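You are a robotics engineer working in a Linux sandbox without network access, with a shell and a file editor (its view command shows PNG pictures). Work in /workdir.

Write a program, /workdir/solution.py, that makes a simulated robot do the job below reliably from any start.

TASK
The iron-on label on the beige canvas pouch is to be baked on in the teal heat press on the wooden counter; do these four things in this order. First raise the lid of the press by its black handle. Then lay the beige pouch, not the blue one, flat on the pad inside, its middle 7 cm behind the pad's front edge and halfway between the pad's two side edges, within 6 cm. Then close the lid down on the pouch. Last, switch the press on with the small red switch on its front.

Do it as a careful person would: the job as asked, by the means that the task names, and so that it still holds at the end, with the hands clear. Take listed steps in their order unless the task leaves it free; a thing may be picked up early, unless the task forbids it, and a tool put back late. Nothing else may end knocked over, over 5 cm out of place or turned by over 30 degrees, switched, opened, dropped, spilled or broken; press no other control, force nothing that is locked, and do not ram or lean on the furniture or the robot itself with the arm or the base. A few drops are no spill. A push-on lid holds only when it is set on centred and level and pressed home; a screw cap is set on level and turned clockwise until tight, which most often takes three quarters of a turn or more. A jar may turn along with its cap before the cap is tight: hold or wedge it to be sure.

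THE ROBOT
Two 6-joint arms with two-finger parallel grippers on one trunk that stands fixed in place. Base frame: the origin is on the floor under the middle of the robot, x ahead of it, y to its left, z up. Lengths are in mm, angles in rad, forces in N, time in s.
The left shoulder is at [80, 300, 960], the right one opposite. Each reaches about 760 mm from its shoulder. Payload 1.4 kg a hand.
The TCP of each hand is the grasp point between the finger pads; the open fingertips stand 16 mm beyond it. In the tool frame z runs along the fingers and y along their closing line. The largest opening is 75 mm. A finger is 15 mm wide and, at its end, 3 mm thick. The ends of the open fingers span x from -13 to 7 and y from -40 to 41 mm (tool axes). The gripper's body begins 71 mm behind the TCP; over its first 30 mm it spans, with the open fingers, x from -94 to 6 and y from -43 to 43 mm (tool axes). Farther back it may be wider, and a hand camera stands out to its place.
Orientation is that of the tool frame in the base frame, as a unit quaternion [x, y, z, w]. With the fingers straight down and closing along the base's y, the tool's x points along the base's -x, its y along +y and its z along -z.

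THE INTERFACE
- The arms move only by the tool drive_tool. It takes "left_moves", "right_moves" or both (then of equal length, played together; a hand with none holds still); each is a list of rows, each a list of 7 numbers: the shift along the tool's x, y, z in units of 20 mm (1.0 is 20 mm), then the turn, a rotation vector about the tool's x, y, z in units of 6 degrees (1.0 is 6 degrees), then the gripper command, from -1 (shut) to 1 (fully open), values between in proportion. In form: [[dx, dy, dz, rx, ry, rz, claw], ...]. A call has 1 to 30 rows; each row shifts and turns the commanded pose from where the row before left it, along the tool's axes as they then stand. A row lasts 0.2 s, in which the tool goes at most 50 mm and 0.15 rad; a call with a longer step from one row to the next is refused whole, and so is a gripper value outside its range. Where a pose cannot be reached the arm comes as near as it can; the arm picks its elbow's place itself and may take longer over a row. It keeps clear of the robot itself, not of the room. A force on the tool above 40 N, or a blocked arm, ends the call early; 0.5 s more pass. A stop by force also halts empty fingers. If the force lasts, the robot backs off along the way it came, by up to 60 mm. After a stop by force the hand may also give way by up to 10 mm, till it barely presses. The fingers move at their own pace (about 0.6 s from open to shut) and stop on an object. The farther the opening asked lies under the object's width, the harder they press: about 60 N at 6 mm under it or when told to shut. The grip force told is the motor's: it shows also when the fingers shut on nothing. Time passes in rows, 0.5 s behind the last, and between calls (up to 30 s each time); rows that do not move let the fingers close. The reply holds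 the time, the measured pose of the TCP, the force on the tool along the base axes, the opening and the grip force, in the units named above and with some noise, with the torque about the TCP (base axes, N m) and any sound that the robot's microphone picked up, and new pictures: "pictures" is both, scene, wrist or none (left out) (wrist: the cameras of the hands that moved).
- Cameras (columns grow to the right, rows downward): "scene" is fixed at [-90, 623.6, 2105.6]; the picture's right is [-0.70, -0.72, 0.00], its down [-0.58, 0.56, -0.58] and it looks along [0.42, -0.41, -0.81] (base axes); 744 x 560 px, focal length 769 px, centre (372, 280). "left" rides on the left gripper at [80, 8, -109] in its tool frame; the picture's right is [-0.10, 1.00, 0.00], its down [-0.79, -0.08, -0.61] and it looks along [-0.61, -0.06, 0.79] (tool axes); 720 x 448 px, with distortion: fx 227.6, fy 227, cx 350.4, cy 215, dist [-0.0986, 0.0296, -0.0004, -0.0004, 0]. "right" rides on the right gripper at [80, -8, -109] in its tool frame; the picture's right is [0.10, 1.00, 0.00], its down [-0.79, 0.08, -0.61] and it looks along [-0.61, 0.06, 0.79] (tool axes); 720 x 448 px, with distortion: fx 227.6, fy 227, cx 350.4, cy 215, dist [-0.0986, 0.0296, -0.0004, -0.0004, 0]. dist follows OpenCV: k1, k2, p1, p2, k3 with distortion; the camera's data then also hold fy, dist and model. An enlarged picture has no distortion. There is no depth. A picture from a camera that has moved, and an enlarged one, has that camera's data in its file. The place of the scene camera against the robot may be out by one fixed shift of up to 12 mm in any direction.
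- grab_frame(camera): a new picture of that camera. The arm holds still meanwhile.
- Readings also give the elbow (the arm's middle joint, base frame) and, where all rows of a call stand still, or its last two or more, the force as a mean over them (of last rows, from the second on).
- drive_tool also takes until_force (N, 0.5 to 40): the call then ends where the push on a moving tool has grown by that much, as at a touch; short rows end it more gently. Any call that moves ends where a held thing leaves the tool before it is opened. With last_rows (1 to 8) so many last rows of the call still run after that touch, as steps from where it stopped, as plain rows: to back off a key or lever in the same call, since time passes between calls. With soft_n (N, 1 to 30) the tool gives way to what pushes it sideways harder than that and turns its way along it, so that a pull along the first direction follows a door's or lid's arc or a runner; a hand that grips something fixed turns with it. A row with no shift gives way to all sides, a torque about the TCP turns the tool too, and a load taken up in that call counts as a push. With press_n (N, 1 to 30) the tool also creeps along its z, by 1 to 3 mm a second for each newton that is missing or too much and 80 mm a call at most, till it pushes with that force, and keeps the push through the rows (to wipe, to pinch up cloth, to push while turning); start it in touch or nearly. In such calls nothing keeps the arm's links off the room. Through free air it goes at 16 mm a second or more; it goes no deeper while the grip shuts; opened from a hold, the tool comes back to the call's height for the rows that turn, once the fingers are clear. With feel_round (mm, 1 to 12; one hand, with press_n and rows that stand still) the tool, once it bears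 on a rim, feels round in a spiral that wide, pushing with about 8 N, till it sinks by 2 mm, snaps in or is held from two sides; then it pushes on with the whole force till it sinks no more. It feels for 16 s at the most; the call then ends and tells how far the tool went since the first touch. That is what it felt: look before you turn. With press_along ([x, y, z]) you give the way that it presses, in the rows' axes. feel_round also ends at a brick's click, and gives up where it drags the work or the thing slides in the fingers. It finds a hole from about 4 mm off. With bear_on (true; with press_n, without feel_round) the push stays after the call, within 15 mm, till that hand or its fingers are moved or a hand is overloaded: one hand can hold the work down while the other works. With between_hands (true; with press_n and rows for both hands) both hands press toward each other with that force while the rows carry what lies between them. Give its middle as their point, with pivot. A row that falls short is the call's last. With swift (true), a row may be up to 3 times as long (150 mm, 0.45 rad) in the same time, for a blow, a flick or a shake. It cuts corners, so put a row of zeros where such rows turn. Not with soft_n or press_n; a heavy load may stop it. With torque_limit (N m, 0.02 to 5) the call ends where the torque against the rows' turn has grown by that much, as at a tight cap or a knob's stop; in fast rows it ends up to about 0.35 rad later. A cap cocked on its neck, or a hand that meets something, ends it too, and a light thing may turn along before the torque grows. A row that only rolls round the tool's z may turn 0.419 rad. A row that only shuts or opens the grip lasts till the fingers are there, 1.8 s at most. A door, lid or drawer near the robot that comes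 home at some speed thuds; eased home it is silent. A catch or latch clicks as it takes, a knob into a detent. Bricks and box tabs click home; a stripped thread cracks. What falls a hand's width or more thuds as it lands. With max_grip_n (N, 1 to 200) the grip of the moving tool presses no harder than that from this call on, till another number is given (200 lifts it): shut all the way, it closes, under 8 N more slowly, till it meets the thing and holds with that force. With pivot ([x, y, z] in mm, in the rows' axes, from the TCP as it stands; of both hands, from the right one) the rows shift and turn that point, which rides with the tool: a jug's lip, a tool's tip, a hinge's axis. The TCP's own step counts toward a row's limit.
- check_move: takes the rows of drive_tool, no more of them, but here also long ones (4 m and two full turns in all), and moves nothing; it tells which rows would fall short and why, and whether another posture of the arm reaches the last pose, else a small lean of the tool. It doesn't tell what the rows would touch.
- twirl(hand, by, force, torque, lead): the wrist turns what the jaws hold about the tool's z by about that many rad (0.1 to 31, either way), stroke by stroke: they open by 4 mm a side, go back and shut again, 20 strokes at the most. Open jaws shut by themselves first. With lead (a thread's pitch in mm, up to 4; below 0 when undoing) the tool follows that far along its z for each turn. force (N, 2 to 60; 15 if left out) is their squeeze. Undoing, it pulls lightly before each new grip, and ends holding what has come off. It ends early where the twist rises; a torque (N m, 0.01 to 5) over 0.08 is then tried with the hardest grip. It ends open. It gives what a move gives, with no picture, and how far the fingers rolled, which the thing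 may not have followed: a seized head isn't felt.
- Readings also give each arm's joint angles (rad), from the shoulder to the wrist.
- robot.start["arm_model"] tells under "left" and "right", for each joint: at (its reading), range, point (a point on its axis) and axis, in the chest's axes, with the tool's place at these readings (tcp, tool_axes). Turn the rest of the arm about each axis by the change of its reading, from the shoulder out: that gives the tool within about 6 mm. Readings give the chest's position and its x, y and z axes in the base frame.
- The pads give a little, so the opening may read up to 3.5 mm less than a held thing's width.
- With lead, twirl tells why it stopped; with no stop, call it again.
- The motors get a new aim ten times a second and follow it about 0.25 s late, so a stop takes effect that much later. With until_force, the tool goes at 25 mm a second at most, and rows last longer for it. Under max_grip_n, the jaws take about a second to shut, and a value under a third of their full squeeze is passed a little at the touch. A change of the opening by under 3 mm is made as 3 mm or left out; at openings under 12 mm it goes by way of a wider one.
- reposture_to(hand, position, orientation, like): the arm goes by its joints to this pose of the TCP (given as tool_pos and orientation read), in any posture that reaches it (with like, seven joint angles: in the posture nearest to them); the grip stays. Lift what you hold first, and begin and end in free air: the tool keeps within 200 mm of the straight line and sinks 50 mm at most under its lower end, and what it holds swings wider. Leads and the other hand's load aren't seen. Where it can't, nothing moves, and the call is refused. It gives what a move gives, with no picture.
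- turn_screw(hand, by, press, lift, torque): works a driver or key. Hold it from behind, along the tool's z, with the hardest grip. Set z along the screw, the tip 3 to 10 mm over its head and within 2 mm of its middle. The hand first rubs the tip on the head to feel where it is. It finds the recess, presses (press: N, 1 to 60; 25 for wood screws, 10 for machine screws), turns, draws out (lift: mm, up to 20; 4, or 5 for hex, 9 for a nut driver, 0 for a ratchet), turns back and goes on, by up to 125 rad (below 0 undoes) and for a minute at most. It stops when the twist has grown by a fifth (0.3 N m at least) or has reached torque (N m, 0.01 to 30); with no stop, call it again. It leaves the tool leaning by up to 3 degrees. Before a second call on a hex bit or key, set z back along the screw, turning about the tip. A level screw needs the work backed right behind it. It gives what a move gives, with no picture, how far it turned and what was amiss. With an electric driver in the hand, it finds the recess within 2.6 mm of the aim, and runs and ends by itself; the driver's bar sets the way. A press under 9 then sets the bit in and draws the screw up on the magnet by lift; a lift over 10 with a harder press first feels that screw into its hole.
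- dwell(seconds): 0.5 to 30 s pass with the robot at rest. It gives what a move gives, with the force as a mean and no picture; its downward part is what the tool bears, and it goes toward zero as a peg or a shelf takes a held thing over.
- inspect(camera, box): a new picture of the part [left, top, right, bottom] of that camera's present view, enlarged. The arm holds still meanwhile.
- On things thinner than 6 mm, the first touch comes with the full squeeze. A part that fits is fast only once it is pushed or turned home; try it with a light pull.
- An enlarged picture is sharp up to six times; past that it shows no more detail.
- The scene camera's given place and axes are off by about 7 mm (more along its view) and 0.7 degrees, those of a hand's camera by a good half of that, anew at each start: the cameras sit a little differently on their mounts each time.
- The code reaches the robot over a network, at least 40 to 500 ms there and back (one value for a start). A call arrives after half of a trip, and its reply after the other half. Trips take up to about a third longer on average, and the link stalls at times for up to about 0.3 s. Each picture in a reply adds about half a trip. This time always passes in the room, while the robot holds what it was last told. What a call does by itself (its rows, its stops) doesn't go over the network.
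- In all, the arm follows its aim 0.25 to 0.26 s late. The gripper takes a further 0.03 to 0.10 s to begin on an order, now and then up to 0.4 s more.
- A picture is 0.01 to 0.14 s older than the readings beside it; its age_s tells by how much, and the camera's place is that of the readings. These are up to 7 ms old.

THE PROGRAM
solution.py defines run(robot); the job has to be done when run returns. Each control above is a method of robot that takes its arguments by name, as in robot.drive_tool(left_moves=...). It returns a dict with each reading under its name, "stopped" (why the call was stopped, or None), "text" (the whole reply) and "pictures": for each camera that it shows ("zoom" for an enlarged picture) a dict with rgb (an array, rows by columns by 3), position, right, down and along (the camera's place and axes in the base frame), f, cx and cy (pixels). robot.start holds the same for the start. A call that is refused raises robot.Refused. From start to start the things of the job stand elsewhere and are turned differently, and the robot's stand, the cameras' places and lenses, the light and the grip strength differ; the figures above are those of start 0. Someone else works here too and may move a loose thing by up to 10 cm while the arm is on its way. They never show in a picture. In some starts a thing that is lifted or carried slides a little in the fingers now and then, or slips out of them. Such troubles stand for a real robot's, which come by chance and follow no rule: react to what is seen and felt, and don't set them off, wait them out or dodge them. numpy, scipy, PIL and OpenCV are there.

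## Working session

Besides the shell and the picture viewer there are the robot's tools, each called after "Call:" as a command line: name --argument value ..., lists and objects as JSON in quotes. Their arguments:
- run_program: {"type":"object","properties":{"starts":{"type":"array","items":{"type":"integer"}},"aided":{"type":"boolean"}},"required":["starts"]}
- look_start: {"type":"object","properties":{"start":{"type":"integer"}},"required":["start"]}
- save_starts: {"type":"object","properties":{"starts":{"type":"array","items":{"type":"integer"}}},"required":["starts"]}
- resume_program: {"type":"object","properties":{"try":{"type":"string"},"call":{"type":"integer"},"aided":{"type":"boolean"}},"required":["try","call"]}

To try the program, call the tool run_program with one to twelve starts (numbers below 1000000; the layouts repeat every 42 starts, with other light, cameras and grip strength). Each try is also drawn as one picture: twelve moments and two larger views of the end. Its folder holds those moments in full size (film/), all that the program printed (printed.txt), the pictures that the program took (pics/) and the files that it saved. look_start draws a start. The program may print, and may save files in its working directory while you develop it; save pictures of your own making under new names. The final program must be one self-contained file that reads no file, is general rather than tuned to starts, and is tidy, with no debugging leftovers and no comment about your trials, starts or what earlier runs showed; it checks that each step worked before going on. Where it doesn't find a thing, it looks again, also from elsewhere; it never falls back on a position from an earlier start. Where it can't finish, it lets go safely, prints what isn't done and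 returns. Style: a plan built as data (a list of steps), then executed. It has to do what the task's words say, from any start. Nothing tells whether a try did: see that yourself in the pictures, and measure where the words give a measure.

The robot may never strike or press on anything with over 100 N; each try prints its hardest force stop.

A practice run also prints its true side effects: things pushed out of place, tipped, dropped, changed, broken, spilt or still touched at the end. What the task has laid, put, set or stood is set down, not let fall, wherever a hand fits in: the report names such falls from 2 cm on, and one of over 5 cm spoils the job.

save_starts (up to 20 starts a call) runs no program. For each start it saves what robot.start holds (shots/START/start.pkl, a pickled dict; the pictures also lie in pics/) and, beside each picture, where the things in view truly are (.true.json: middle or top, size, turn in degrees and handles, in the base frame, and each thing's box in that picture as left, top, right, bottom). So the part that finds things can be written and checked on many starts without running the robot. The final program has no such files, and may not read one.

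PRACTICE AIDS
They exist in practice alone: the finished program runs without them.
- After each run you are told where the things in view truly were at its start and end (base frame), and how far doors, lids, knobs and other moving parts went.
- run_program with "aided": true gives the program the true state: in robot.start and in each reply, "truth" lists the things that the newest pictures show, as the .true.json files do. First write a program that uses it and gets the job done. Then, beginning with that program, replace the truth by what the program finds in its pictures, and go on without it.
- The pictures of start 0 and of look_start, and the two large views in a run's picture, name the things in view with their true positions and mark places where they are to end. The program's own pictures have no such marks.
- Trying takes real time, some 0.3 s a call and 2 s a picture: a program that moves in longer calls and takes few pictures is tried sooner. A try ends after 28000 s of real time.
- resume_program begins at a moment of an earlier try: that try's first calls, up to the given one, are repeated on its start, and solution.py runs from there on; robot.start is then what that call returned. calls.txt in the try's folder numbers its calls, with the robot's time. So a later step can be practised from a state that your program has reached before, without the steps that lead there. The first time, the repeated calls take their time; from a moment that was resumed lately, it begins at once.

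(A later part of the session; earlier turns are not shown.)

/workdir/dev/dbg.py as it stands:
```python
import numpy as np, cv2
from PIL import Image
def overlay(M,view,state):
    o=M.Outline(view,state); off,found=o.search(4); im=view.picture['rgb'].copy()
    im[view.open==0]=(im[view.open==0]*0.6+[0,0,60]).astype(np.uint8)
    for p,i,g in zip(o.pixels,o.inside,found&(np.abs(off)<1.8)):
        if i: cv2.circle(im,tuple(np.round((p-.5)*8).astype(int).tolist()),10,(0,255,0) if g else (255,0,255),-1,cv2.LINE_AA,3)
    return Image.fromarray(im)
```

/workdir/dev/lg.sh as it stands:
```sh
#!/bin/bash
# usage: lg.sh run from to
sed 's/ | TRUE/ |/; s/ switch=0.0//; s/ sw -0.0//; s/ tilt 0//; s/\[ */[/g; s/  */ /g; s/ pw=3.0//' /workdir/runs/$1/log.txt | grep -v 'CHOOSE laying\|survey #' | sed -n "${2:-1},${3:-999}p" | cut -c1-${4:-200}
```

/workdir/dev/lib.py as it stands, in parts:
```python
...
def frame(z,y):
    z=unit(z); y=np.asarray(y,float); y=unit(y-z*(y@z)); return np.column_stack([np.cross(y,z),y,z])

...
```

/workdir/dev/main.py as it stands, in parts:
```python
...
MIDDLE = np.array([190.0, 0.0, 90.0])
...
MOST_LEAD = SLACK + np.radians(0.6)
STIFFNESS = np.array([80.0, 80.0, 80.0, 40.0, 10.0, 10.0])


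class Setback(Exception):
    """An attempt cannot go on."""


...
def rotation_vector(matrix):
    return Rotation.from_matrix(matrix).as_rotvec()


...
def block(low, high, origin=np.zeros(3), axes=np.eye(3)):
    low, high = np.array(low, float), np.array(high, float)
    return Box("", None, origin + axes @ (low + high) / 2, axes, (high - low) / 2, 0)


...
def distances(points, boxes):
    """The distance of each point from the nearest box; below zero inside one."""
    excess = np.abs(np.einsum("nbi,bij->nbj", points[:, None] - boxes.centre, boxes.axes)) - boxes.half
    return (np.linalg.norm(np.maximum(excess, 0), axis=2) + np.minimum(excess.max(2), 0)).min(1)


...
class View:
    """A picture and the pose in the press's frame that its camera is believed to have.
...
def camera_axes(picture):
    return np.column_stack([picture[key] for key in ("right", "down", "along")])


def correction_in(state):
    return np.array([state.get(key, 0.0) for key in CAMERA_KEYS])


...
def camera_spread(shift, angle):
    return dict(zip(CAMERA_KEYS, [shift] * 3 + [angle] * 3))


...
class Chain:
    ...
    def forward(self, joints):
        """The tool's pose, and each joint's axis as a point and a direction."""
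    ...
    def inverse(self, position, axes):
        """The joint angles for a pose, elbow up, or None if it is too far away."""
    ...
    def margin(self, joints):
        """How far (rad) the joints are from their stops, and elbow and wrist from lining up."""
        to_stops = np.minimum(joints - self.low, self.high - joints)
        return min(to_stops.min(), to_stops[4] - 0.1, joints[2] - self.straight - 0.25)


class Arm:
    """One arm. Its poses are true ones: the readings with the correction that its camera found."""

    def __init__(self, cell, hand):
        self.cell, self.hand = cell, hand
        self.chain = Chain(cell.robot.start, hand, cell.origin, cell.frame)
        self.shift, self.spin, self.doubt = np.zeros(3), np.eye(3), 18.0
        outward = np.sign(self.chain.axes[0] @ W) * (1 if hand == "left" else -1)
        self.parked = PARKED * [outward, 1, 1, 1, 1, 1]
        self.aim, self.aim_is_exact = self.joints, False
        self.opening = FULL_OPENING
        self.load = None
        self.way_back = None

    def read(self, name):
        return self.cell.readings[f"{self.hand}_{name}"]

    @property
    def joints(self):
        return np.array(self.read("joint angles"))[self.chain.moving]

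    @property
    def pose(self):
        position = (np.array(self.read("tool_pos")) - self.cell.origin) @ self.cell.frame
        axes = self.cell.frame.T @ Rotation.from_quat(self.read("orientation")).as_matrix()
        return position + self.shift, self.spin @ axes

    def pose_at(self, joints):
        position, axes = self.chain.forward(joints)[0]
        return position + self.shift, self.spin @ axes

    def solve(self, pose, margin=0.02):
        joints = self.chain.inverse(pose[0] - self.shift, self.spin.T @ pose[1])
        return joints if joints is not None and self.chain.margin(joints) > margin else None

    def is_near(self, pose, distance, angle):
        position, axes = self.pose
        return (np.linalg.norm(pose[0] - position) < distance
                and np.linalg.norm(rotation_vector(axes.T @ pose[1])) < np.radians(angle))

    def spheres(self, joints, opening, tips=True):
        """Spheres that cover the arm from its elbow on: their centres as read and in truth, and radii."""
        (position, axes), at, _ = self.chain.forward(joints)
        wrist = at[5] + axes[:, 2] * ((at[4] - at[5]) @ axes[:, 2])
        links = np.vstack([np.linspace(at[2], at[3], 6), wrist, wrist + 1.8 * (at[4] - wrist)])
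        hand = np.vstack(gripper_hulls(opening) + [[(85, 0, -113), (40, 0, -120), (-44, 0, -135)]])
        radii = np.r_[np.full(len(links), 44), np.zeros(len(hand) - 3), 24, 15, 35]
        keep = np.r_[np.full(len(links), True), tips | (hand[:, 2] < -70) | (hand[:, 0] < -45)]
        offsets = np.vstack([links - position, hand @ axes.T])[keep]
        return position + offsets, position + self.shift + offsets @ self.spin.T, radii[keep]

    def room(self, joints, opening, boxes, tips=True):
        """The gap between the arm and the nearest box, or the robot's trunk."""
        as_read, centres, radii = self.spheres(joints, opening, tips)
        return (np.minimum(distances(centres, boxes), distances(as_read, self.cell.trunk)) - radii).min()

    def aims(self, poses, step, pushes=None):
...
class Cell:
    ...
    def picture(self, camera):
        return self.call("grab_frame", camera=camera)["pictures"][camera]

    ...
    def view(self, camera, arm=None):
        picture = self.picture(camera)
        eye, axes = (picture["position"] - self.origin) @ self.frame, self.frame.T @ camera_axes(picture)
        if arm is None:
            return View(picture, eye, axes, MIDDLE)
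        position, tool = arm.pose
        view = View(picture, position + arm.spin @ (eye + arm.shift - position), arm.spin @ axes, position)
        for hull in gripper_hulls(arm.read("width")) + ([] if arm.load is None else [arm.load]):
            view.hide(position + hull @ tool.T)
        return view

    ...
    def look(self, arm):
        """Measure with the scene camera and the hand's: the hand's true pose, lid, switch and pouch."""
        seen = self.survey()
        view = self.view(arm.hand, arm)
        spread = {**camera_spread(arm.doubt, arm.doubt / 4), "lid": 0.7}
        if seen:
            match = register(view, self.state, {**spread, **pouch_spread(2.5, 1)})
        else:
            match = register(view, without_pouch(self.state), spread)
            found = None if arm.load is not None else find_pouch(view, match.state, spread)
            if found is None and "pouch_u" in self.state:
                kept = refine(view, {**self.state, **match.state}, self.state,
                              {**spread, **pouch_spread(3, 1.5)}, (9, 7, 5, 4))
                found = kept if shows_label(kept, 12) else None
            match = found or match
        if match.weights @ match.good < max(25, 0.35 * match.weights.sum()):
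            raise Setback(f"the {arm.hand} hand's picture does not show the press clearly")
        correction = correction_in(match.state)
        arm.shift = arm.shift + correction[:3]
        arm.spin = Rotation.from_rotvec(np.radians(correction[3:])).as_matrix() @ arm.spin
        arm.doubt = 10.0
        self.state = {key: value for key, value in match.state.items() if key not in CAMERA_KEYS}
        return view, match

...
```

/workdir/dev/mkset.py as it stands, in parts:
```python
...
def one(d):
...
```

```bash
cd /workdir/dev && python - <<'EOF'
import re
s=open('main.py').read()
def rep(a,b,n=1):
    global s
    assert s.count(a)==n,(s.count(a),a)
    s=s.replace(a,b)

# --- joint offsets
rep('''STIFFNESS = np.array([80.0, 80.0, 80.0, 40.0, 10.0, 10.0])
''','''STIFFNESS = np.array([80.0, 80.0, 80.0, 40.0, 10.0, 10.0])

# Standard deviations (mm, rad): of the joints' readings and the press's place; of a hand's pose as seen.
READING_ERRORS = np.r_[np.radians([0.6, 0.3, 0.3, 3.0, 1.5, 3.0]), 11.0, 11.0, 11.0]
SIGHTING_ERRORS = np.r_[2.5, 2.5, 2.5, np.radians([0.6, 0.6, 0.6])]
''')
rep('''    """One arm. Its poses are true ones: the readings with the correction that its camera found."""''',
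    '''    """One arm. Its poses are true ones: the readings with the corrections that its camera found."""''')
rep('''        self.shift, self.spin, self.doubt = np.zeros(3), np.eye(3), 18.0
''','''        self.offsets, self.shift, self.spin = np.zeros(6), np.zeros(3), np.eye(3)
        self.sightings = []
''')
rep('''    @property
    def pose(self):
        position = (np.array(self.read("tool_pos")) - self.cell.origin) @ self.cell.frame
        axes = self.cell.frame.T @ Rotation.from_quat(self.read("orientation")).as_matrix()
        return position + self.shift, self.spin @ axes

    def pose_at(self, joints):
        position, axes = self.chain.forward(joints)[0]
        return position + self.shift, self.spin @ axes

    def solve(self, pose, margin=0.02):
        joints = self.chain.inverse(pose[0] - self.shift, self.spin.T @ pose[1])
        return joints if joints is not None and self.chain.margin(joints) > margin else None
''','''    @property
    def pose(self):
        return self.pose_at(self.joints)

    def pose_at(self, joints):
        position, axes = self.chain.forward(joints + self.offsets)[0]
        return position + self.shift, self.spin @ axes

    def solve(self, pose, margin=0.02):
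        joints = self.chain.inverse(pose[0] - self.shift, self.spin.T @ pose[1])
        if joints is None or self.chain.margin(joints - self.offsets) <= margin:
            return None
        return joints - self.offsets

    def correct(self, pose):
        """Take in the hand's pose as seen.

        Offsets of the joints explain what they can of all sightings; shift and spin make up the last one.
        """
        (position, axes), points, about = self.chain.forward(self.joints)
        slopes = np.block([[np.cross(about, position - points).T, np.eye(3)], [about.T, np.zeros((3, 3))]])
        error = np.r_[pose[0] - position, rotation_vector(pose[1] @ axes.T)]
        self.sightings.append(np.column_stack([slopes, error]) / SIGHTING_ERRORS[:, None])
        system = np.vstack([*self.sightings, np.eye(9, 10) / READING_ERRORS[:, None]])
        self.offsets = np.linalg.lstsq(system[:, :-1], system[:, -1], rcond=None)[0][:6]
        position, axes = self.chain.forward(self.joints + self.offsets)[0]
        self.shift, self.spin = pose[0] - position, pose[1] @ axes.T
''')
rep('''        """Spheres that cover the arm from its elbow on: their centres as read and in truth, and radii."""
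        (position, axes), at, _ = self.chain.forward(joints)
''','''        """Spheres that cover the arm from its elbow on: centres as seen from trunk and press, and radii."""
        (position, axes), at, _ = self.chain.forward(joints + self.offsets)
''')
rep('''        offsets = np.vstack([links - position, hand @ axes.T])[keep]
        return position + offsets, position + self.shift + offsets @ self.spin.T, radii[keep]
''','''        spots = np.vstack([links - position, hand @ axes.T])[keep]
        return position + spots, position + self.shift + spots @ self.spin.T, radii[keep]
''')
rep('''        as_read, centres, radii = self.spheres(joints, opening, tips)
        return (np.minimum(distances(centres, boxes), distances(as_read, self.cell.trunk)) - radii).min()
''','''        own, centres, radii = self.spheres(joints, opening, tips)
        return (np.minimum(distances(centres, boxes), distances(own, self.cell.trunk)) - radii).min()
''')
rep('''        eye, axes = (picture["position"] - self.origin) @ self.frame, self.frame.T @ camera_axes(picture)
        if arm is None:
            return View(picture, eye, axes, MIDDLE)
        position, tool = arm.pose
        view = View(picture, position + arm.spin @ (eye + arm.shift - position), arm.spin @ axes, position)
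''','''        eye, axes = np.array(picture["position"]), camera_axes(picture)
        if arm is None:
            return View(picture, (eye - self.origin) @ self.frame, self.frame.T @ axes, MIDDLE)
        position, tool = arm.pose
        spin = tool @ Rotation.from_quat(arm.read("orientation")).as_matrix().T
        view = View(picture, position + spin @ (eye - arm.read("tool_pos")), spin @ axes, position)
''')
rep('''        spread = {**camera_spread(arm.doubt, arm.doubt / 4), "lid": 0.7}
''','''        doubt = 10.0 if arm.sightings else 18.0
        spread = {**camera_spread(doubt, doubt / 4), "lid": 0.7}
''')
rep('''        correction = correction_in(match.state)
        arm.shift = arm.shift + correction[:3]
        arm.spin = Rotation.from_rotvec(np.radians(correction[3:])).as_matrix() @ arm.spin
        arm.doubt = 10.0
''','''        (position, tool), correction = arm.pose, correction_in(match.state)
        arm.correct((position + correction[:3], Rotation.from_rotvec(np.radians(correction[3:])).as_matrix() @ tool))
''')
open('main.py','w').write(s)
EOF
cat mkset.py t13.py rp.py; ./lg.sh 027_start33 20 90 210
```

```text
"""rebuild the hand-camera looks of logged runs"""
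from rp import *
import re, pickle, os
from scipy.spatial.transform import Rotation as R
from multiprocessing import Pool
def vec(s): return np.array(s.split(),float)
def one(d):
    run=os.path.basename(d); out=[]
    fs=sorted(glob.glob(d+'/pics/*scene.png')); O,A=M.find_press(pic(fs[1]))
    hands=[f for f in sorted(glob.glob(d+'/pics/*.png')) if not f.endswith('scene.png') and '000_' not in f]
    k=0; width={}
    for l in open(d+'/log.txt'):
        m=re.match(r'\s+#\d+ (\w) t=.* w ([-\d.]+) F',l)
        if m: width[m.group(1)]=float(m.group(2))
        if l.startswith('LOOK FAILED'): k+=1; continue
        m=re.match(r'LOOK #(\d+) (\w+) d \[(.*?)\] tot \[(.*?)\] \[(.*?)\] good (\d+)/(\d+) label (\d+)/(\d+) (.*?) \|',l)
        if not m: continue
        f=hands[k]; k+=1; hand=m.group(2); assert hand in f
        dd,shift,spin=vec(m.group(3)),vec(m.group(4)),R.from_rotvec(np.radians(vec(m.group(5)))).as_matrix()
        st={('pouch_'+a[1:] if a in('pu','pv','pw','pyaw') else a):float(b) for a,b in (x.split('=') for x in m.group(10).split())}; st['edge']=-70.
        w=width.get(hand[0],75)
        if 1.5<w<10: continue
        out.append(dict(run=run,n=int(m.group(1)),f=f,hand=hand,d=dd,shift=shift,spin=spin,state=st,w=w,O=O,A=A,good=(int(m.group(6)),int(m.group(7)))))
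    return out
def make_view(e,err):
    """view whose needed correction is about err"""
    p=pic(e['f']); s=1 if e['hand']=='right' else -1
    eye,axes=(p['position']-e['O'])@e['A'],e['A'].T@M.camera_axes(p)
    mount=R.from_matrix(np.array([[s*0.10,1,0],[-0.79,s*0.08,-0.61],[-0.61,s*0.06,0.79]]).T).as_matrix()
    tool=axes@mount.T; pos=eye-tool@[80,-8*s,-109]
    spin=R.from_rotvec(np.radians(err[3:])).as_matrix().T@e['spin']; P=pos+e['shift']-err[:3]
    v=M.View(p,P+spin@(eye-pos),spin@axes,P)
    for h in M.gripper_hulls(e['w']): v.hide(P+h@(spin@tool).T)
    return v
if __name__=='__main__':
    ds=[d for d in sorted(glob.glob('/workdir/runs/02[05]_*'))]
    with Pool(4) as p: L=sum(p.map(one,ds),[])
    pickle.dump(L,open('looks.pkl','wb')); print(len(L))
    D=np.array([e['d'] for e in L]); print(D.std(0),np.percentile(np.abs(D),[50,90,99],axis=0))
    g=np.array([e['good'][0]/e['good'][1] for e in L]); print(np.percentile(g,[1,5,10,50])*100)
    for e in sorted(L,key=lambda e:e['good'][0]/e['good'][1])[:12]: print(e['run'],e['n'],e['d'],e['good'])
from mkset import *
import time
L=pickle.load(open('looks.pkl','rb'))
L=[e for e in L if e['good'][0]/e['good'][1]<0.85]
LONG,SHORT=(14,10,7,5,4),(7,5,4,4)
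def trial(i):
    e=L[i]; rng=np.random.default_rng(i); err=rng.normal(size=6)*[7,7,7,1.7,1.7,1.7]
    if (e['run'],e['n']) in (('025_start33',46),('020_start13',81)): err=e['d']
    v=make_view(e,err); st=e['state']; spread={**M.camera_spread(10,2.5),'lid':0.7,**(M.pouch_spread(2.5,1) if 'pouch_u' in st else {})}
    sigma=np.array([spread[k] for k in M.CAMERA_KEYS]); t=time.process_time()
    outline=M.Outline(v,st,spacing=20.); random=np.random.default_rng(0); drawn=random.normal(size=(2500,6))*sigma
    for reach,scatter in ((16,.3),(10,.15),(6,0)):
        score=outline.agreement(drawn,reach)-0.7*((drawn/sigma)**2).sum(1); order=np.argsort(-score); leaders=drawn[order[:30]]; ranked=drawn[order]
        drawn=np.repeat(leaders,50,axis=0)+random.normal(size=(1500,6))*sigma*scatter
    div=[]
    for c in ranked[:600]:
        if len(div)<5 and all(np.linalg.norm((c-x)/sigma)>1.2 for x in div): div.append(c)
    t1=time.process_time()-t
    C={'z':np.zeros(6),'ref':err,**{'l%d'%k:leaders[3*k] for k in range(4)},**{'d%d'%k:c for k,c in enumerate(div) if k}}
    out={}
    for name,s in C.items():
        for tag,re_ in (('L',LONG),('S',SHORT)):
            if name=='ref' and tag=='L': continue
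            m=M.refine(v,{**st,**dict(zip(M.CAMERA_KEYS,s))},st,spread,re_); out[name+tag]=(M.merit(m,sigma),M.correction_in(m.state),m.weights@m.good,m.weights.sum())
    return i,err,out,t1,time.process_time()-t
if __name__=='__main__':
    print(len(L))
    with Pool(2) as p: R_=p.map(trial,range(len(L)))
    pickle.dump((L,R_),open('t13.pkl','wb')); print(np.mean([r[3:] for r in R_],0))
"""load pictures of a run"""
import sys, json, glob, numpy as np
sys.path.insert(0,'/workdir/dev')
import main as M
from PIL import Image
from dbg import overlay
np.set_printoptions(precision=1,suppress=True,linewidth=220)
def pic(path):
    d=json.load(open(path.replace('.png','.json'))); d={k:(np.array(v) if isinstance(v,list) else v) for k,v in d.items()}
    d['rgb']=np.array(Image.open(path).convert('RGB')); return d
def scene(run):
    fs=sorted(glob.glob(f'/workdir/runs/{run}/pics/*scene.png'))
    O,A=M.find_press(pic(fs[1]))
    def view(f):
        p=pic(f); return M.View(p,(p['position']-O)@A,A.T@M.camera_axes(p),M.MIDDLE)
    st={"lid":0.,"switch":0.,"edge":-70.}
    fit=M.refine(view(fs[2]),st,st,M.camera_spread(10,1),(7,5,4,3)).state
    return fs,view,fit,O,A
 #19 l t=46 let_/swing_ p [160.4 -3.8 462.5] err [0. 0. 0.] [0. 0. 0.] w 18.8 F [-2. 1. -3.] lead [-0.5 0.6 0.8 -1.7 -0. 1.3] m 0.36 | lid 53.2 pouch [39. -305. 3.] yaw 108
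 #20 l t=48 grip/let_go p [158.7 -4.3 467.7] err [0. 0. 0.] [0. 0. 0.] w 55.8 F [-6. 1. -3.] lead [-0.5 0.6 1.5 -1.7 -0. 1.7] m 0.35 | lid 53.2 pouch [39. -305. 3.] yaw 108
 #21 l t=50 let_/swing_ p [84.9 7.6 453.9] err [-5.2 -6.4 10.3] [1.5 -1.7 -0.4] w 55.8 F [4. -1. 2.] lead [-0.9 -0.2 1.3 -0.6 0.2 2.3] m 0.40 | lid 53.2 pouch [39. -305. 3.] yaw 108
LOOK #23 left d [14.8 -1.9 3.8 -1.1 0.9 -2.9] tot [21.1 -3. -14.3] [-3.9 3.8 -0.7] good 159/159 label 12/12 lid=53.1 pu=40.3 pv=-306.0 pyaw=108.2 | lid 53.2 pouch [39. -305. 3.] yaw 108
===== lay the beige pouch on the pad
CHOOSE pinch_from 11.06 ((-26.1 -284.0 3.0) right -1 0 4 15) base 8.66 margin 0.33 cpu 2.6
CHOOSE stroke 1.32 (left 1 -15 54) base 0.11 margin 0.62 cpu 0.1
 SETTLE #24 left dt 5.3 moved [-0.2 -0.5 -0.2] [-0. -0.2 -0.1] dj [0. 0. 0.1 -0.4 -0.1 0.1] fk-read [-0.2 -0.1 -0.2] [0.1 0. -0.1]
 #25 l t=61 foll/travel p [-23.7 -286.5 152.5] err [1. -1. 0.6] [-0.1 -0.1 -0.1] w 0.0 F [3. -5. 3.] lead [-0.1 0.7 -0.2 0.5 0.4 -0.2] m 0.62 | lid 53.2 pouch [39. -305. 3.] yaw 108
LOOK #27 left d [-15.8 11.3 9.7 4.1 -0.6 3.3] tot [5.3 8.3 -4.5] [0.1 3.1 2.6] good 81/81 label 37/37 lid=53.0 pu=39.4 pv=-304.5 pyaw=108.6 | lid 53.2 pouch [39. -305. 3.] yaw 108
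CHOOSE stroke 0.12 (left 1 -15 54) base 0.11 margin 0.63 cpu 0.0
 #28 l t=65 foll/reach p [31.7 -299.4 50.3] err [0.6 -0.2 -0.6] [-0.2 -0.1 -0.1] w 0.0 F [-9. 6. -1.] lead [-0.2 0.8 -0.8 -0.1 -0.2 -0.3] m 0.57 | lid 53.2 pouch [39. -305. 3.] yaw 108
LOOK #30 left d [-3.3 -0.2 -4.9 0.5 -0.6 0.2] tot [1.9 8.1 -9.4] [0.6 2.5 2.9] good 71/73 label 30/30 lid=53.0 pu=39.8 pv=-303.4 pyaw=108.5 | lid 53.2 pouch [39. -305. 3.] yaw 108
 #31 l t=68 foll/reach p [30.4 -297.9 27.5] err [-1.1 0.2 -3.4] [0.3 0. 0. ] w 0.0 F [-5. 4. 0.] lead [-0.4 0.8 -0.2 -0. -0.5 -0.3] m 0.59 | lid 53.2 pouch [39. -305. 3.] yaw 108
 #32 l t=69 foll/reach p [32.4 -297. 31.7] err [0.9 1.1 0.8] [-0.2 0.2 -0.1] w 0.0 F [-0. -1. 0.] lead [-0.1 0.4 -0.3 -0. -0.2 0.1] m 0.58 | lid 53.2 pouch [39. -305. 3.] yaw 108
 #33 l t=76 foll/slide_ p [-34.3 -279.6 44.9] err [0.1 -1. -1. ] [-0.2 0. 0.4] w 0.0 F [1. 0. -2.] lead [0.1 -1.1 -0.2 0.4 0.3 -0.2] m 0.82 | lid 53.2 pouch [-23. -288. 3.] yaw 108
 #34 l t=78 foll/slide_ p [-91.1 -263.3 154.8] err [0.1 0.2 3. ] [-0.3 -0.2 0.1] w 0.0 F [-2. 3. -4.] lead [0.2 -0.8 -0.2 0.3 0.3 0.1] m 0.83 | lid 53.2 pouch [-23. -288. 3.] yaw 108
LOOK #36 left d [0.7 0.9 0.9 0.4 -0.6 0.1] tot [2.7 9. -8.5] [1. 1.9 3. ] good 59/59 label 40/40 lid=53.0 pu=-23.0 pv=-286.5 pyaw=108.5 | lid 53.2 pouch [-23. -288. 3.] yaw 108
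CHOOSE pinch_from 7.56 (None right -1 0 4 30) base 5.07 margin 0.31 cpu 1.7
CHOOSE pinch 7.56 (right -1 0 4 30) base 5.07 margin 0.31 cpu 0.2
 #37 l t=88 foll/travel p [-306.1 241.4 232.3] err [-0.1 -2.6 1. ] [0.3 -0.3 -0.3] w 0.0 F [1. 1. 3.] lead [-0.5 -0.1 0.1 -0.4 -0.5 0.1] m 0.92 | lid 53.2 pouch [-23. -288. 3.] yaw 108
 #39 r t=96 foll/travel p [-145.4 -251.3 141.8] err [-4.4 5.2 3.6] [1. -0. 0.5] w 39.9 F [2. 3. -0.] lead [-0.6 1.2 0. -1.9 0.1 -1.3] m 0.32 | lid 53.2 pouch [-23. -288. 3.] yaw 108
LOOK #41 right d [24.4 -8.3 -6.5 -7.3 2.5 1. ] tot [24.4 -8.3 -6.5] [-7.3 2.5 1. ] good 160/187 label 40/40 lid=53.0 pu=-22.5 pv=-287.6 pyaw=108.4 | lid 53.2 pouch [-23. -288. 3.] yaw 108
CHOOSE pinch 7.34 (right -1 0 8 30) base 7.04 margin 0.26 cpu 0.2
 #42 r t=100 foll/reach p [-150.3 -255.9 93.8] err [-5.7 1.8 -5.3] [-1.3 0.8 0.6] w 39.9 F [0. -2. 2.] lead [-0.6 1.2 0.2 -1.3 0.3 -0.5] m 0.26 | lid 53.2 pouch [-23. -288. 3.] yaw 108
 #43 r t=101 foll/reach p [-146.6 -255.2 100.4] err [-2. 2.5 1.3] [0.6 -0.1 0.3] w 39.9 F [-1. -1. 0.] lead [-0.9 0.8 -0.4 -0.5 -0.1 -0.5] m 0.26 | lid 53.2 pouch [-23. -288. 3.] yaw 108
LOOK #45 right d [-2. -1.1 0.9 -0. -0.2 0.2] tot [22.4 -9.3 -5.6] [-7.3 2.3 1.2] good 140/177 label 40/40 lid=53.2 pu=-22.7 pv=-286.9 pyaw=108.3 | lid 53.2 pouch [-23. -288. 3.] yaw 108
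 #46 r t=105 foll/reach p [-147.6 -257. 10. ] err [-2.9 -0.1 0.2] [0.9 0.2 0. ] w 39.9 F [-3. -3. 4.] lead [-1.1 1.3 -1. -1. -0.5 -1. ] m 0.26 | lid 53.2 pouch [-23. -288. 3.] yaw 108
 #47 r t=106 foll/reach p [-145.5 -253.8 10.8] err [-0.8 3.1 1. ] [1.1 0. -0.1] w 39.9 F [-1. -1. -0.] lead [-1.1 1.4 -0.4 -1.9 -0.7 -2.1] m 0.26 | lid 53.2 pouch [-23. -288. 3.] yaw 108
 #48 r t=107 foll/reach p [-147.3 -257.5 5.7] err [-2.6 -0.6 -4.1] [-0.6 0.5 0.3] w 39.9 F [-1. 0. 1.] lead [-1.1 1.3 0.1 -1.8 -0.6 -1.4] m 0.26 | lid 53.2 pouch [-23. -288. 3.] yaw 108
 #49 r t=109 foll/reach p [-146.4 -257.9 6.9] err [-1.7 -1. -2.9] [-0.4 0.5 -0. ] w 39.9 F [-1. -0. -2.] lead [-1. 0.3 -0.7 -2.1 0.2 -1.5] m 0.26 | lid 53.2 pouch [-23. -288. 3.] yaw 108
 #50 r t=111 foll/reach p [-97.8 -254.6 8.7] err [-1.8 2.3 5.7] [1. -0.4 -0.1] w 39.9 F [-2. -3. 2.] lead [-1.2 1.5 -0.7 -1. -0.7 -1.3] m 0.35 | lid 53.2 pouch [-23. -288. 3.] yaw 108
 #51 r t=112 foll/reach p [-97.9 -254.3 1.3] err [-1.9 2.6 -1.7] [-0.3 0.5 0.4] w 39.9 F [-2. -0. 2.] lead [-1.1 1.5 0.1 -1.9 -0.6 -1.4] m 0.36 | lid 53.2 pouch [-23. -288. 3.] yaw 108
 #52 r t=114 foll/reach p [-99.1 -258.4 -2. ] err [-3.1 -1.5 -5. ] [-0.7 0.6 0.2] w 39.9 F [1. 1. 1.] lead [-1. 1.2 -0.2 -1.4 0.3 -1.3] m 0.36 | lid 53.2 pouch [-23. -288. 3.] yaw 109
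 #53 r t=115 foll/reach p [-97. -256.1 3.9] err [-1. 0.8 0.9] [-0.1 -0.2 -0.1] w 39.9 F [-2. -3. 1.] lead [-1. -0.4 -0.4 -1. -0.3 -0.7] m 0.35 | lid 53.2 pouch [-23. -288. 3.] yaw 109
 #54 r t=116 foll/reach p [-97.5 -258.3 26.4] err [-1.5 -1.4 -0.8] [-0.1 0.4 -0. ] w 39.9 F [3. 5. -4.] lead [-0.9 -0.4 -0. -0.2 -0.4 -0.4] m 0.36 | lid 53.2 pouch [-23. -288. 3.] yaw 109
 #55 r t=118 grip/carry_ p [-97.1 -258.2 31. ] err [0. 0. 0.] [0. 0. 0.] w 4.3 F [2. 2. -2.] lead [-0.9 -0.1 -0. 0.6 -0.5 0.9] m 0.35 | lid 53.2 pouch [-21. -288. 13.] yaw 108 tilt 6
 #56 r t=121 foll/carry_ p [-36.9 -256.5 134.7] err [-0.9 0.4 -5.5] [-0.4 1.1 -0. ] w 4.0 F [-2. -2. -3.] lead [-0.9 -0.9 -0.3 -1.6 -0.3 -1.5] m 0.47 | lid 53.2 pouch [37. -283. 107.] yaw 108 tilt 11
 #57 r t=124 foll/reach p [2.7 -46.2 112.5] err [-6.2 4. -3.5] [-0.7 0.6 0.3] w 4.0 F [-8. -9. 1.] lead [-0.9 1.1 -1.1 0.1 -0.7 -0.7] m 0.53 | lid 53.2 pouch [68. 8. 81.] yaw 168 tilt 2
 #58 r t=125 foll/reach p [7.1 -48.8 113.1] err [-1.8 1.4 -2.9] [-0.2 0.7 0.3] w 4.0 F [-4. -4. 2.] lead [-0.9 0.9 -1.3 -0.7 -0.4 -0.2] m 0.54 | lid 53.2 pouch [72. 6. 81.] yaw 169 tilt 2
LOOK #60 right d [8.1 -12.3 -5.6 1.9 -1.5 -0.8] tot [30.5 -21.6 -11.2] [-5.5 0.9 0.3] good 65/137 label 0/0 lid=53.0 | lid 53.2 pouch [72. 6. 81.] yaw 169 tilt 2
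 #61 r t=128 foll/reach p [5.7 -47.7 114.3] err [-3.2 2.5 -1.7] [0.1 -0.1 -0.2] w 4.0 F [0. -1. -3.] lead [-0.3 -1. -1.3 0.9 -0.4 -0.3] m 0.54 | lid 53.2 pouch [64. 15. 83.] yaw 169 tilt 3
 #62 r t=129 foll/reach p [6.3 -48. 115.1] err [-2.6 2.2 -0.9] [0. 0.4 -0.2] w 4.0 F [-1. -2. -2.] lead [-0.7 -0.9 -0.7 0.7 -1. -0.2] m 0.54 | lid 53.2 pouch [64. 16. 84.] yaw 169 tilt 3
 #63 r t=131 foll/reach p [7.1 -49.8 100.6] err [-1.8 0.4 22.6] [1.9 -2.4 0.2] w 4.0 F [-5. -6. 4.] lead [-0.9 2.1 -0.6 1.3 -1. 0.6] m 0.52 | lid 53.1 pouch [65. 17. 78.] yaw 169 tilt 1
 #64 r t=135 foll/reach p [7.8 -50.1 99.6] err [-1.1 0.1 21.6] [2.2 -2.3 0.3] w 4.0 F [-9. -9. 6.] lead [-0.9 2.3 -0.3 3. -0.4 1.1] m 0.53 | lid 53.1 pouch [65. 17. 79.] yaw 169 tilt 1
 #65 r t=138 foll/reach p [7.7 -50.6 99.7] err [-1.2 -0.4 21.7] [2.6 -2.3 0.2] w 4.0 F [-1. -0. 3.] lead [-0.9 2.2 0.6 3.6 0.2 1.1] m 0.53 | lid 53.1 pouch [65. 17. 79.] yaw 169 tilt 1
 #66 r t=140 foll/reach p [7.4 -50.8 99.7] err [-1.5 -0.6 21.7] [3. -2.4 0.2] w 4.0 F [-5. -5. 5.] lead [-0.9 2.2 0. 4. 0.2 1. ] m 0.53 | lid 53.0 pouch [64. 17. 79.] yaw 169 tilt 1
!!! lay the beige pouch on the pad: the right hand does not get there; looking again
 #67 r t=142 let_/clear_ p [8.2 -50.3 100.4] err [-0.7 -0.1 22.4] [2.9 -2.5 0.3] w 4.0 F [-2. -2. 2.] lead [-0.9 2. -0.1 3.8 -0.1 1.1] m 0.53 | lid 53.0 pouch [65. 17. 79.] yaw 169 tilt 1
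 #68 r t=143 grip/let_go p [7. -50. 104.7] err [0. 0. 0.] [0. 0. 0.] w 33.7 F [-4. -4. 3.] lead [-0.9 2. -0.1 4.6 -0.1 1. ] m 0.53 | lid 53.0 pouch [65. 17. 78.] yaw 169
 #69 r t=145 let_/clear_ p [-42.2 -125.2 106.3] err [-4.2 2.7 -2.4] [0.2 1.1 0.2] w 34.0 F [4. 7. -4.] lead [-1. -0.6 0.2 -0.7 -0.8 -0.2] m 0.32 | lid 53.0 pouch [65. 17. 78.] yaw 169
 #71 r t=153 foll/travel p [-279. -849.6 230.6] err [-1.6 1.1 1.9] [-0.1 0.1 0.1] w 34.0 F [2. -1. 3.] lead [-0.7 -0.5 0.8 -0.2 0.5 0.5] m 0.92 | lid 53.0 pouch [65. 17. 78.] yaw 169
CHOOSE stroke 1.28 (left -1 0 54) base 0.06 margin 0.49 cpu 0.0
 #73 l t=160 foll/travel p [-7. -8. 223.9] err [0.3 -0.8 -2.9] [-0.2 0.2 -0.2] w 0.0 F [-6. 0. -5.] lead [0.2 0.8 -1.2 1.1 -0.2 0.3] m 0.59 | lid 53.0 pouch [65. 17. 78.] yaw 169
LOOK #75 left d [9.2 -8.3 7. -2.3 0.9 0.5] tot [11.9 0.7 -1.5] [-1.2 2.8 3.5] good 227/255 label 36/36 lid=53.6 pu=65.7 pv=17.1 pyaw=169.2 pw=78.0 | lid 53.0 pouch [65. 17. 78.] yaw 169
CHOOSE stroke 0.07 (left -1 0 54) base 0.06 margin 0.60 cpu 0.0
 #76 l t=163 foll/reach p [55.7 14.7 120.3] err [-0.6 0.6 -5.6] [-0.1 0.5 0.2] w 0.0 F [-8. -1. -2.] lead [-0.2 0.5 0. -0. 0.1 -0.3] m 0.65 | lid 53.0 pouch [65. 17. 78.] yaw 169
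LOOK #78 left d [-1.1 -3.3 -0.5 -0.3 -0.3 -0.1] tot [10.7 -2.6 -2. ] [-1.5 2.5 3.3] good 155/181 label 26/33 lid=52.8 pu=60.9 pv=-5.5 pyaw=169.5 pw=78.0 | lid 53.0 pouch [65. 17. 78.] yaw 169
!!! lay the beige pouch on the pad: the pouch has been moved; looking again
 #79 l t=170 foll/travel p [-299.8 229.1 238.2] err [-1.9 -3.3 0.4] [0. 0.1 0.1] w 0.0 F [1. 2. 4.] lead [-0.5 -0.1 0.4 -0.3 -0. -0.5] m 0.92 | lid 53.0 pouch [65. 17. 78.] yaw 169
CHOOSE stroke 1.24 (left 1 0 59) base 0.00 margin 0.33 cpu 0.0
 #81 l t=177 foll/travel p [0.7 -1.1 230. ] err [-0.4 0.2 -2.4] [0.2 0.2 -0.2] w 0.0 F [-7. 1. -5.] lead [0.2 0.8 -0.9 0.6 0.3 -0.2] m 0.46 | lid 53.0 pouch [65. 17. 78.] yaw 169
LOOK #83 left d [-12.1 4.4 -3.7 0.6 0.2 0.1] tot [-1.4 1.8 -5.7] [-0.9 2.8 3.5] good 165/203 label 25/40 lid=53.6 pu=62.0 pv=-4.3 pyaw=169.6 pw=78.0 | lid 53.0 pouch [65. 17. 78.] yaw 169
CHOOSE stroke 0.09 (left 1 0 54) base 0.06 margin 0.50 cpu 0.0
 #84 l t=181 foll/reach p [52.5 -1.8 122.4] err [-0.1 -0.4 -3.5] [0.2 0.7 -0.1] w 0.0 F [-4. 0. 0.] lead [-0.2 0.3 0.8 -0.9 -0.4 -0.3] m 0.51 | lid 53.0 pouch [65. 17. 78.] yaw 169
LOOK #86 left d [0. -1.5 -2.8 -0.6 -0.1 -0.5] tot [-1.4 0.3 -8.6] [-1.4 2.6 2.9] good 172/194 label 33/33 lid=52.8 pu=65.4 pv=18.0 pyaw=169.3 pw=78.0 | lid 53.0 pouch [65. 17. 78.] yaw 169
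!!! lay the beige pouch on the pad: the pouch has been moved; looking again
 #87 l t=189 foll/travel p [-310.3 230.8 227.8] err [-0.3 -4.5 -3.5] [-0.4 0.1 -0.2] w 0.0 F [1. -0. -1.] lead [-0.7 -0.2 0.1 -0.1 -0.6 0.1] m 0.92 | lid 53.0 pouch [65. 17. 78.] yaw 169
CHOOSE stroke 1.34 (left 1 15 54) base 0.11 margin 0.31 cpu 0.0
 #89 l t=195 foll/travel p [-4.7 -20.2 224.7] err [1. -1.2 -2.2] [-0.1 0.3 0.2] w 0.0 F [-7. 3. -5.] lead [0.1 0.3 -0.1 0.2 0.3 -0.6] m 0.52 | lid 53.0 pouch [65. 17. 78.] yaw 169
LOOK #91 left d [0.8 1.3 1.9 0.5 -0.8 0.2] tot [-0.5 1.6 -6.7] [-1. 1.8 3.1] good 196/248 label 24/40 lid=53.6 pu=61.5 pv=-3.9 pyaw=169.6 pw=78.0 | lid 53.0 pouch [65. 17. 78.] yaw 169
```

```bash
cd /workdir/dev && grep -n 'survey' ../runs/027_start33/log.txt | cut -c1-150 | tail -22; grep -n 'survey\|LOOK\|!!!' ../runs/027_start41/log.txt | cut -c1-210 | tail -32; ls ../runs/027_start33/pics | grep png | tr '\n' ' '
```

```text
62:  survey #44 True lid=53.0 pu=-23.0 pv=-286.5 pyaw=108.5 switch=0.0 pw=3.0  | TRUE lid 53.2 sw -0.0 pouch [ -23. -288.    3.] yaw 108 tilt 0
78:  survey #59 False lid=53.0 switch=0.0  | TRUE lid 53.2 sw -0.0 pouch [72.  6. 81.] yaw 169 tilt 2
91:  survey #72 True lid=52.8 switch=0.0 pu=60.9 pv=-4.3 pw=78.0 pyaw=169.8  | TRUE lid 53.0 sw -0.0 pouch [65. 17. 78.] yaw 169 tilt 0
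94:  survey #74 True lid=52.8 switch=0.0 pu=64.9 pv=17.4 pw=78.0 pyaw=169.4  | TRUE lid 53.0 sw -0.0 pouch [65. 17. 78.] yaw 169 tilt 0
98:  survey #77 True lid=52.8 pu=60.8 pv=-4.4 pyaw=169.7 switch=0.0 pw=78.0  | TRUE lid 53.0 sw -0.0 pouch [65. 17. 78.] yaw 169 tilt 0
102:  survey #80 True lid=52.8 pu=60.9 pv=-4.3 pyaw=169.9 switch=0.0 pw=78.0  | TRUE lid 53.0 sw -0.0 pouch [65. 17. 78.] yaw 169 tilt 0
105:  survey #82 True lid=52.8 pu=60.9 pv=-4.4 pyaw=170.0 switch=0.0 pw=78.0  | TRUE lid 53.0 sw -0.0 pouch [65. 17. 78.] yaw 169 tilt 0
109:  survey #85 False lid=52.8 pu=62.0 pv=-4.3 pyaw=169.6 switch=0.0 pw=78.0  | TRUE lid 53.0 sw -0.0 pouch [65. 17. 78.] yaw 169 tilt 0
113:  survey #88 True lid=52.8 pu=60.9 pv=-4.3 pyaw=169.8 switch=0.0 pw=78.0  | TRUE lid 53.0 sw -0.0 pouch [65. 17. 78.] yaw 169 tilt 0
116:  survey #90 True lid=52.8 pu=60.9 pv=-4.4 pyaw=170.2 switch=0.0 pw=78.0  | TRUE lid 53.0 sw -0.0 pouch [65. 17. 78.] yaw 169 tilt 0
120:  survey #93 False lid=52.8 pu=61.5 pv=-3.9 pyaw=169.6 switch=0.0 pw=78.0  | TRUE lid 53.0 sw -0.0 pouch [65. 17. 78.] yaw 169 tilt 0
124:  survey #96 True lid=52.8 pu=60.9 pv=-4.3 pyaw=169.8 switch=0.0 pw=78.0  | TRUE lid 53.0 sw -0.0 pouch [65. 17. 78.] yaw 169 tilt 0
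127:  survey #98 True lid=52.8 pu=64.8 pv=17.3 pyaw=169.4 switch=0.0 pw=78.0  | TRUE lid 53.0 sw -0.0 pouch [65. 17. 78.] yaw 169 tilt 0
131:  survey #101 True lid=52.8 pu=64.9 pv=17.7 pyaw=169.1 switch=0.0 pw=78.0  | TRUE lid 53.0 sw -0.0 pouch [65. 17. 78.] yaw 169 tilt 0
139:  survey #109 True lid=52.7 pu=105.1 pv=2.3 pyaw=169.7 switch=0.0 pw=78.0  | TRUE lid 52.9 sw -0.0 pouch [105.   2.  78.] yaw 170 tilt 0
144:  survey #112 True lid=52.7 pu=105.1 pv=2.3 pyaw=169.6 switch=0.0 pw=78.0  | TRUE lid 52.9 sw -0.0 pouch [105.   2.  78.] yaw 170 tilt 0
148:  survey #115 True lid=52.7 pu=105.1 pv=2.2 pyaw=169.6 switch=0.0 pw=78.0  | TRUE lid 52.9 sw -0.0 pouch [105.   2.  78.] yaw 170 tilt 0
161:  survey #126 False lid=0.1 pu=105.1 pv=2.2 pyaw=169.6 switch=0.0 pw=78.0  | TRUE lid 0.1 sw -0.0 pouch [105.   2.  78.] yaw 170 tilt 0
166:  survey #129 False lid=0.1 switch=0.0  | TRUE lid 0.1 sw -0.0 pouch [105.   2.  78.] yaw 170 tilt 0
171:  survey #133 False lid=0.0 switch=0.0  | TRUE lid 0.1 sw -0.0 pouch [105.   2.  78.] yaw 170 tilt 0
182:  survey #142 False lid=0.2 switch=0.0  | TRUE lid 0.3 sw 40.0 pouch [105.   2.  78.] yaw 170 tilt 0
186:  survey #146 False lid=0.2 switch=40.0  | TRUE lid 0.3 sw 40.0 pouch [105.   2.  78.] yaw 170 tilt 0
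68:  survey #52 False lid=46.4 switch=0.0  | TRUE lid 46.5 sw -0.0 pouch [ 82.   3. 128.] yaw 152 tilt 2
69:LOOK #53 left d [ 4.  -0.6  3.6  3.1 -2.8  0.3] tot [-13.7  11.1  32.9] [-2.1 -6.5  0.1] good 133/161 label 0/0 lid=46.3 switch=0.0  | TRUE lid 46.5 sw -0.0 pouch [ 82.   3. 129.] yaw 152 tilt 2
77:  survey #61 True lid=46.3 switch=0.0 pu=71.2 pv=-19.7 pw=78.0 pyaw=151.1  | TRUE lid 46.4 sw -0.0 pouch [82. -1. 78.] yaw 152 tilt 0
78:LOOK #62 left d [ 2.9 -0.3 -3.8 -1.   0.4  0. ] tot [-10.8  10.8  29.2] [-3.2 -6.1  0.2] good 234/306 label 25/40 lid=46.8 pu=69.5 pv=-23.0 pyaw=151.4 switch=0.0 pw=78.0  | TRUE lid 46.4 sw -0.0 pouch [82. -
81:  survey #64 True lid=46.3 pu=71.2 pv=-19.7 pyaw=151.0 switch=0.0 pw=78.0  | TRUE lid 46.4 sw -0.0 pouch [82. -1. 78.] yaw 152 tilt 0
82:LOOK #65 left d [12.  -5.5  1.5  2.4 -0.8 -0.2] tot [ 1.2  5.2 30.6] [-0.8 -6.9 -0.1] good 246/344 label 24/40 lid=46.6 pu=70.8 pv=-21.2 pyaw=151.6 switch=0.0 pw=78.0  | TRUE lid 46.4 sw -0.0 pouch [82. -1. 
85:  survey #67 True lid=46.3 pu=71.2 pv=-19.6 pyaw=150.7 switch=0.0 pw=78.0  | TRUE lid 46.4 sw -0.0 pouch [82. -1. 78.] yaw 152 tilt 0
86:LOOK #68 left d [  6.7  -1.3 -10.2   1.1  -0.1  -0.3] tot [ 7.8  3.9 20.5] [ 0.3 -6.9 -0.5] good 213/271 label 26/40 lid=47.0 pu=71.5 pv=-20.9 pyaw=151.5 switch=0.0 pw=78.0  | TRUE lid 46.4 sw -0.0 pouch [82
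89:  survey #70 False lid=46.3 pu=71.5 pv=-20.9 pyaw=151.5 switch=0.0 pw=78.0  | TRUE lid 46.4 sw -0.0 pouch [82. -1. 78.] yaw 152 tilt 0
90:LOOK #71 left d [-1.4 -0.8 -0.7  0.4 -0.2  0.2] tot [ 6.4  3.1 19.8] [ 0.7 -7.1 -0.3] good 171/215 label 27/27 lid=46.3 pu=82.1 pv=-0.5 pyaw=151.7 switch=0.0 pw=78.0  | TRUE lid 46.4 sw -0.0 pouch [82. -1. 7
91:!!! lay the beige pouch on the pad: the pouch has been moved; looking again
93:  survey #73 True lid=46.3 pu=71.2 pv=-19.7 pyaw=151.1 switch=0.0 pw=78.0  | TRUE lid 46.4 sw -0.0 pouch [82. -1. 78.] yaw 152 tilt 0
96:  survey #75 True lid=46.3 pu=81.8 pv=-0.2 pyaw=151.7 switch=0.0 pw=78.0  | TRUE lid 46.4 sw -0.0 pouch [82. -1. 78.] yaw 152 tilt 0
97:LOOK #76 left d [-1.5  6.8 -1.1 -1.4  0.4  0.5] tot [ 4.9 10.  18.6] [-0.7 -6.7  0.3] good 195/219 label 40/40 lid=47.1 pu=81.6 pv=-0.6 pyaw=151.9 switch=0.0 pw=78.0  | TRUE lid 46.4 sw -0.0 pouch [82. -1. 7
100:  survey #78 True lid=46.3 pu=81.6 pv=-0.1 pyaw=151.9 switch=0.0 pw=78.0  | TRUE lid 46.4 sw -0.0 pouch [82. -1. 78.] yaw 152 tilt 0
101:LOOK #79 left d [-1.9 -4.8 -0.2  0.9  0.  -0.4] tot [ 3.   5.2 18.5] [ 0.2 -6.7 -0.1] good 167/169 label 30/30 lid=46.3 pu=81.9 pv=-2.1 pyaw=151.7 switch=0.0 pw=78.0  | TRUE lid 46.4 sw -0.0 pouch [82. -1. 
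108:  survey #86 True lid=46.2 pu=104.7 pv=-0.3 pyaw=151.3 switch=0.0 pw=78.0  | TRUE lid 46.3 sw -0.0 pouch [105.  -1.  78.] yaw 152 tilt 0
109:LOOK #87 left d [-0.9  2.8 -1.3 -0.2  0.2  0.1] tot [ 2.1  8.  17.2] [ 0.  -6.5  0. ] good 244/254 label 40/40 lid=46.8 pu=105.1 pv=-0.8 pyaw=151.6 switch=0.0 pw=78.0  | TRUE lid 46.3 sw -0.0 pouch [105.  -
113:  survey #89 True lid=46.2 pu=104.7 pv=-0.3 pyaw=151.3 switch=0.0 pw=78.0  | TRUE lid 46.3 sw -0.0 pouch [105.  -1.  78.] yaw 152 tilt 0
114:LOOK #90 left d [-16.9   4.1  18.8  -1.7   0.4   0.3] tot [-14.8  12.2  36. ] [-1.6 -6.1  0.5] good 205/209 label 11/11 lid=46.5 pu=105.5 pv=-1.1 pyaw=151.4 switch=0.0 pw=78.0  | TRUE lid 46.3 sw -0.0 pouch
118:  survey #93 True lid=46.2 pu=104.6 pv=-0.3 pyaw=151.5 switch=0.0 pw=78.0  | TRUE lid 46.3 sw -0.0 pouch [105.  -1.  78.] yaw 152 tilt 0
119:LOOK #94 left d [-0.5 -3.1 -1.3 -0.   0.1 -0.1] tot [-15.3   9.1  34.7] [-1.7 -6.   0.4] good 162/163 label 0/0 lid=46.5 pu=104.6 pv=-0.3 pyaw=151.5 switch=0.0 pw=78.0  | TRUE lid 46.3 sw -0.0 pouch [105.  
132:  survey #104 False lid=0.3 pu=104.6 pv=-0.3 pyaw=151.5 switch=0.0 pw=78.0  | TRUE lid 0.2 sw -0.0 pouch [105.  -1.  78.] yaw 152 tilt 0
133:LOOK #105 left d [ 6.3  5.5 -4.5 -0.5 -0.8  0.1] tot [-9.  14.6 30.1] [-2.1 -6.8  0.5] good 145/173 label 0/0 lid=-0.1 switch=0.0  | TRUE lid 0.2 sw -0.0 pouch [105.  -1.  78.] yaw 152 tilt 0
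138:  survey #108 False lid=0.3 switch=0.0  | TRUE lid 0.2 sw -0.0 pouch [105.  -1.  78.] yaw 152 tilt 0
139:LOOK #109 left d [ 2.8 -9.9 -9.7 -1.7  1.2 -0.9] tot [-6.2  4.7 20.5] [-3.9 -5.6 -0.3] good 144/157 label 0/0 lid=-0.0 switch=0.0  | TRUE lid 0.2 sw -0.0 pouch [105.  -1.  78.] yaw 152 tilt 0
142:  survey #111 False lid=0.3 switch=0.0  | TRUE lid 0.2 sw -0.0 pouch [105.  -1.  78.] yaw 152 tilt 0
143:LOOK #112 left d [-0.9  0.8  1.9  0.5  0.1  0.3] tot [-7.1  5.5 22.3] [-3.4 -5.5 -0. ] good 144/160 label 0/0 lid=0.1 switch=0.0  | TRUE lid 0.2 sw -0.0 pouch [105.  -1.  78.] yaw 152 tilt 0
153:  survey #120 False lid=0.3 switch=0.0  | TRUE lid 0.3 sw 40.0 pouch [105.  -1.  78.] yaw 152 tilt 0
154:LOOK #121 left d [ 1.   2.1 -0.7 -0.3  0.1  0.1] tot [-6.2  7.6 21.6] [-3.7 -5.4  0.1] good 141/167 label 0/0 lid=0.1 switch=0.0  | TRUE lid 0.3 sw 40.0 pouch [105.  -1.  78.] yaw 152 tilt 0
157:  survey #124 False lid=0.3 switch=40.0  | TRUE lid 0.3 sw 40.0 pouch [105.  -1.  78.] yaw 152 tilt 0
159:!!! all steps are done
000_left.png 000_right.png 000_scene.png 001_scene.png 002_scene.png 003_scene.png 010_scene.png 011_left.png 013_scene.png 014_left.png 027_scene.png 028_left.png 033_scene.png 034_left.png 036_scene.png 037_left.png 043_scene.png 044_left.png 050_scene.png 051_right.png 054_scene.png 055_right.png 072_scene.png 073_right.png 088_scene.png 090_scene.png 091_left.png 093_scene.png 094_left.png 096_scene.png 098_scene.png 099_left.png 101_scene.png 102_left.png 104_scene.png 106_scene.png 107_left.png 109_scene.png 110_left.png 112_scene.png 114_scene.png 115_left.png 117_scene.png 118_left.png 126_scene.png 127_left.png 129_scene.png 130_left.png 132_scene.png 133_left.png 144_scene.png 145_left.png 147_scene.png 148_left.png 151_scene.png 152_left.png 160_scene.png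 161_left.png 164_scene.png 
```

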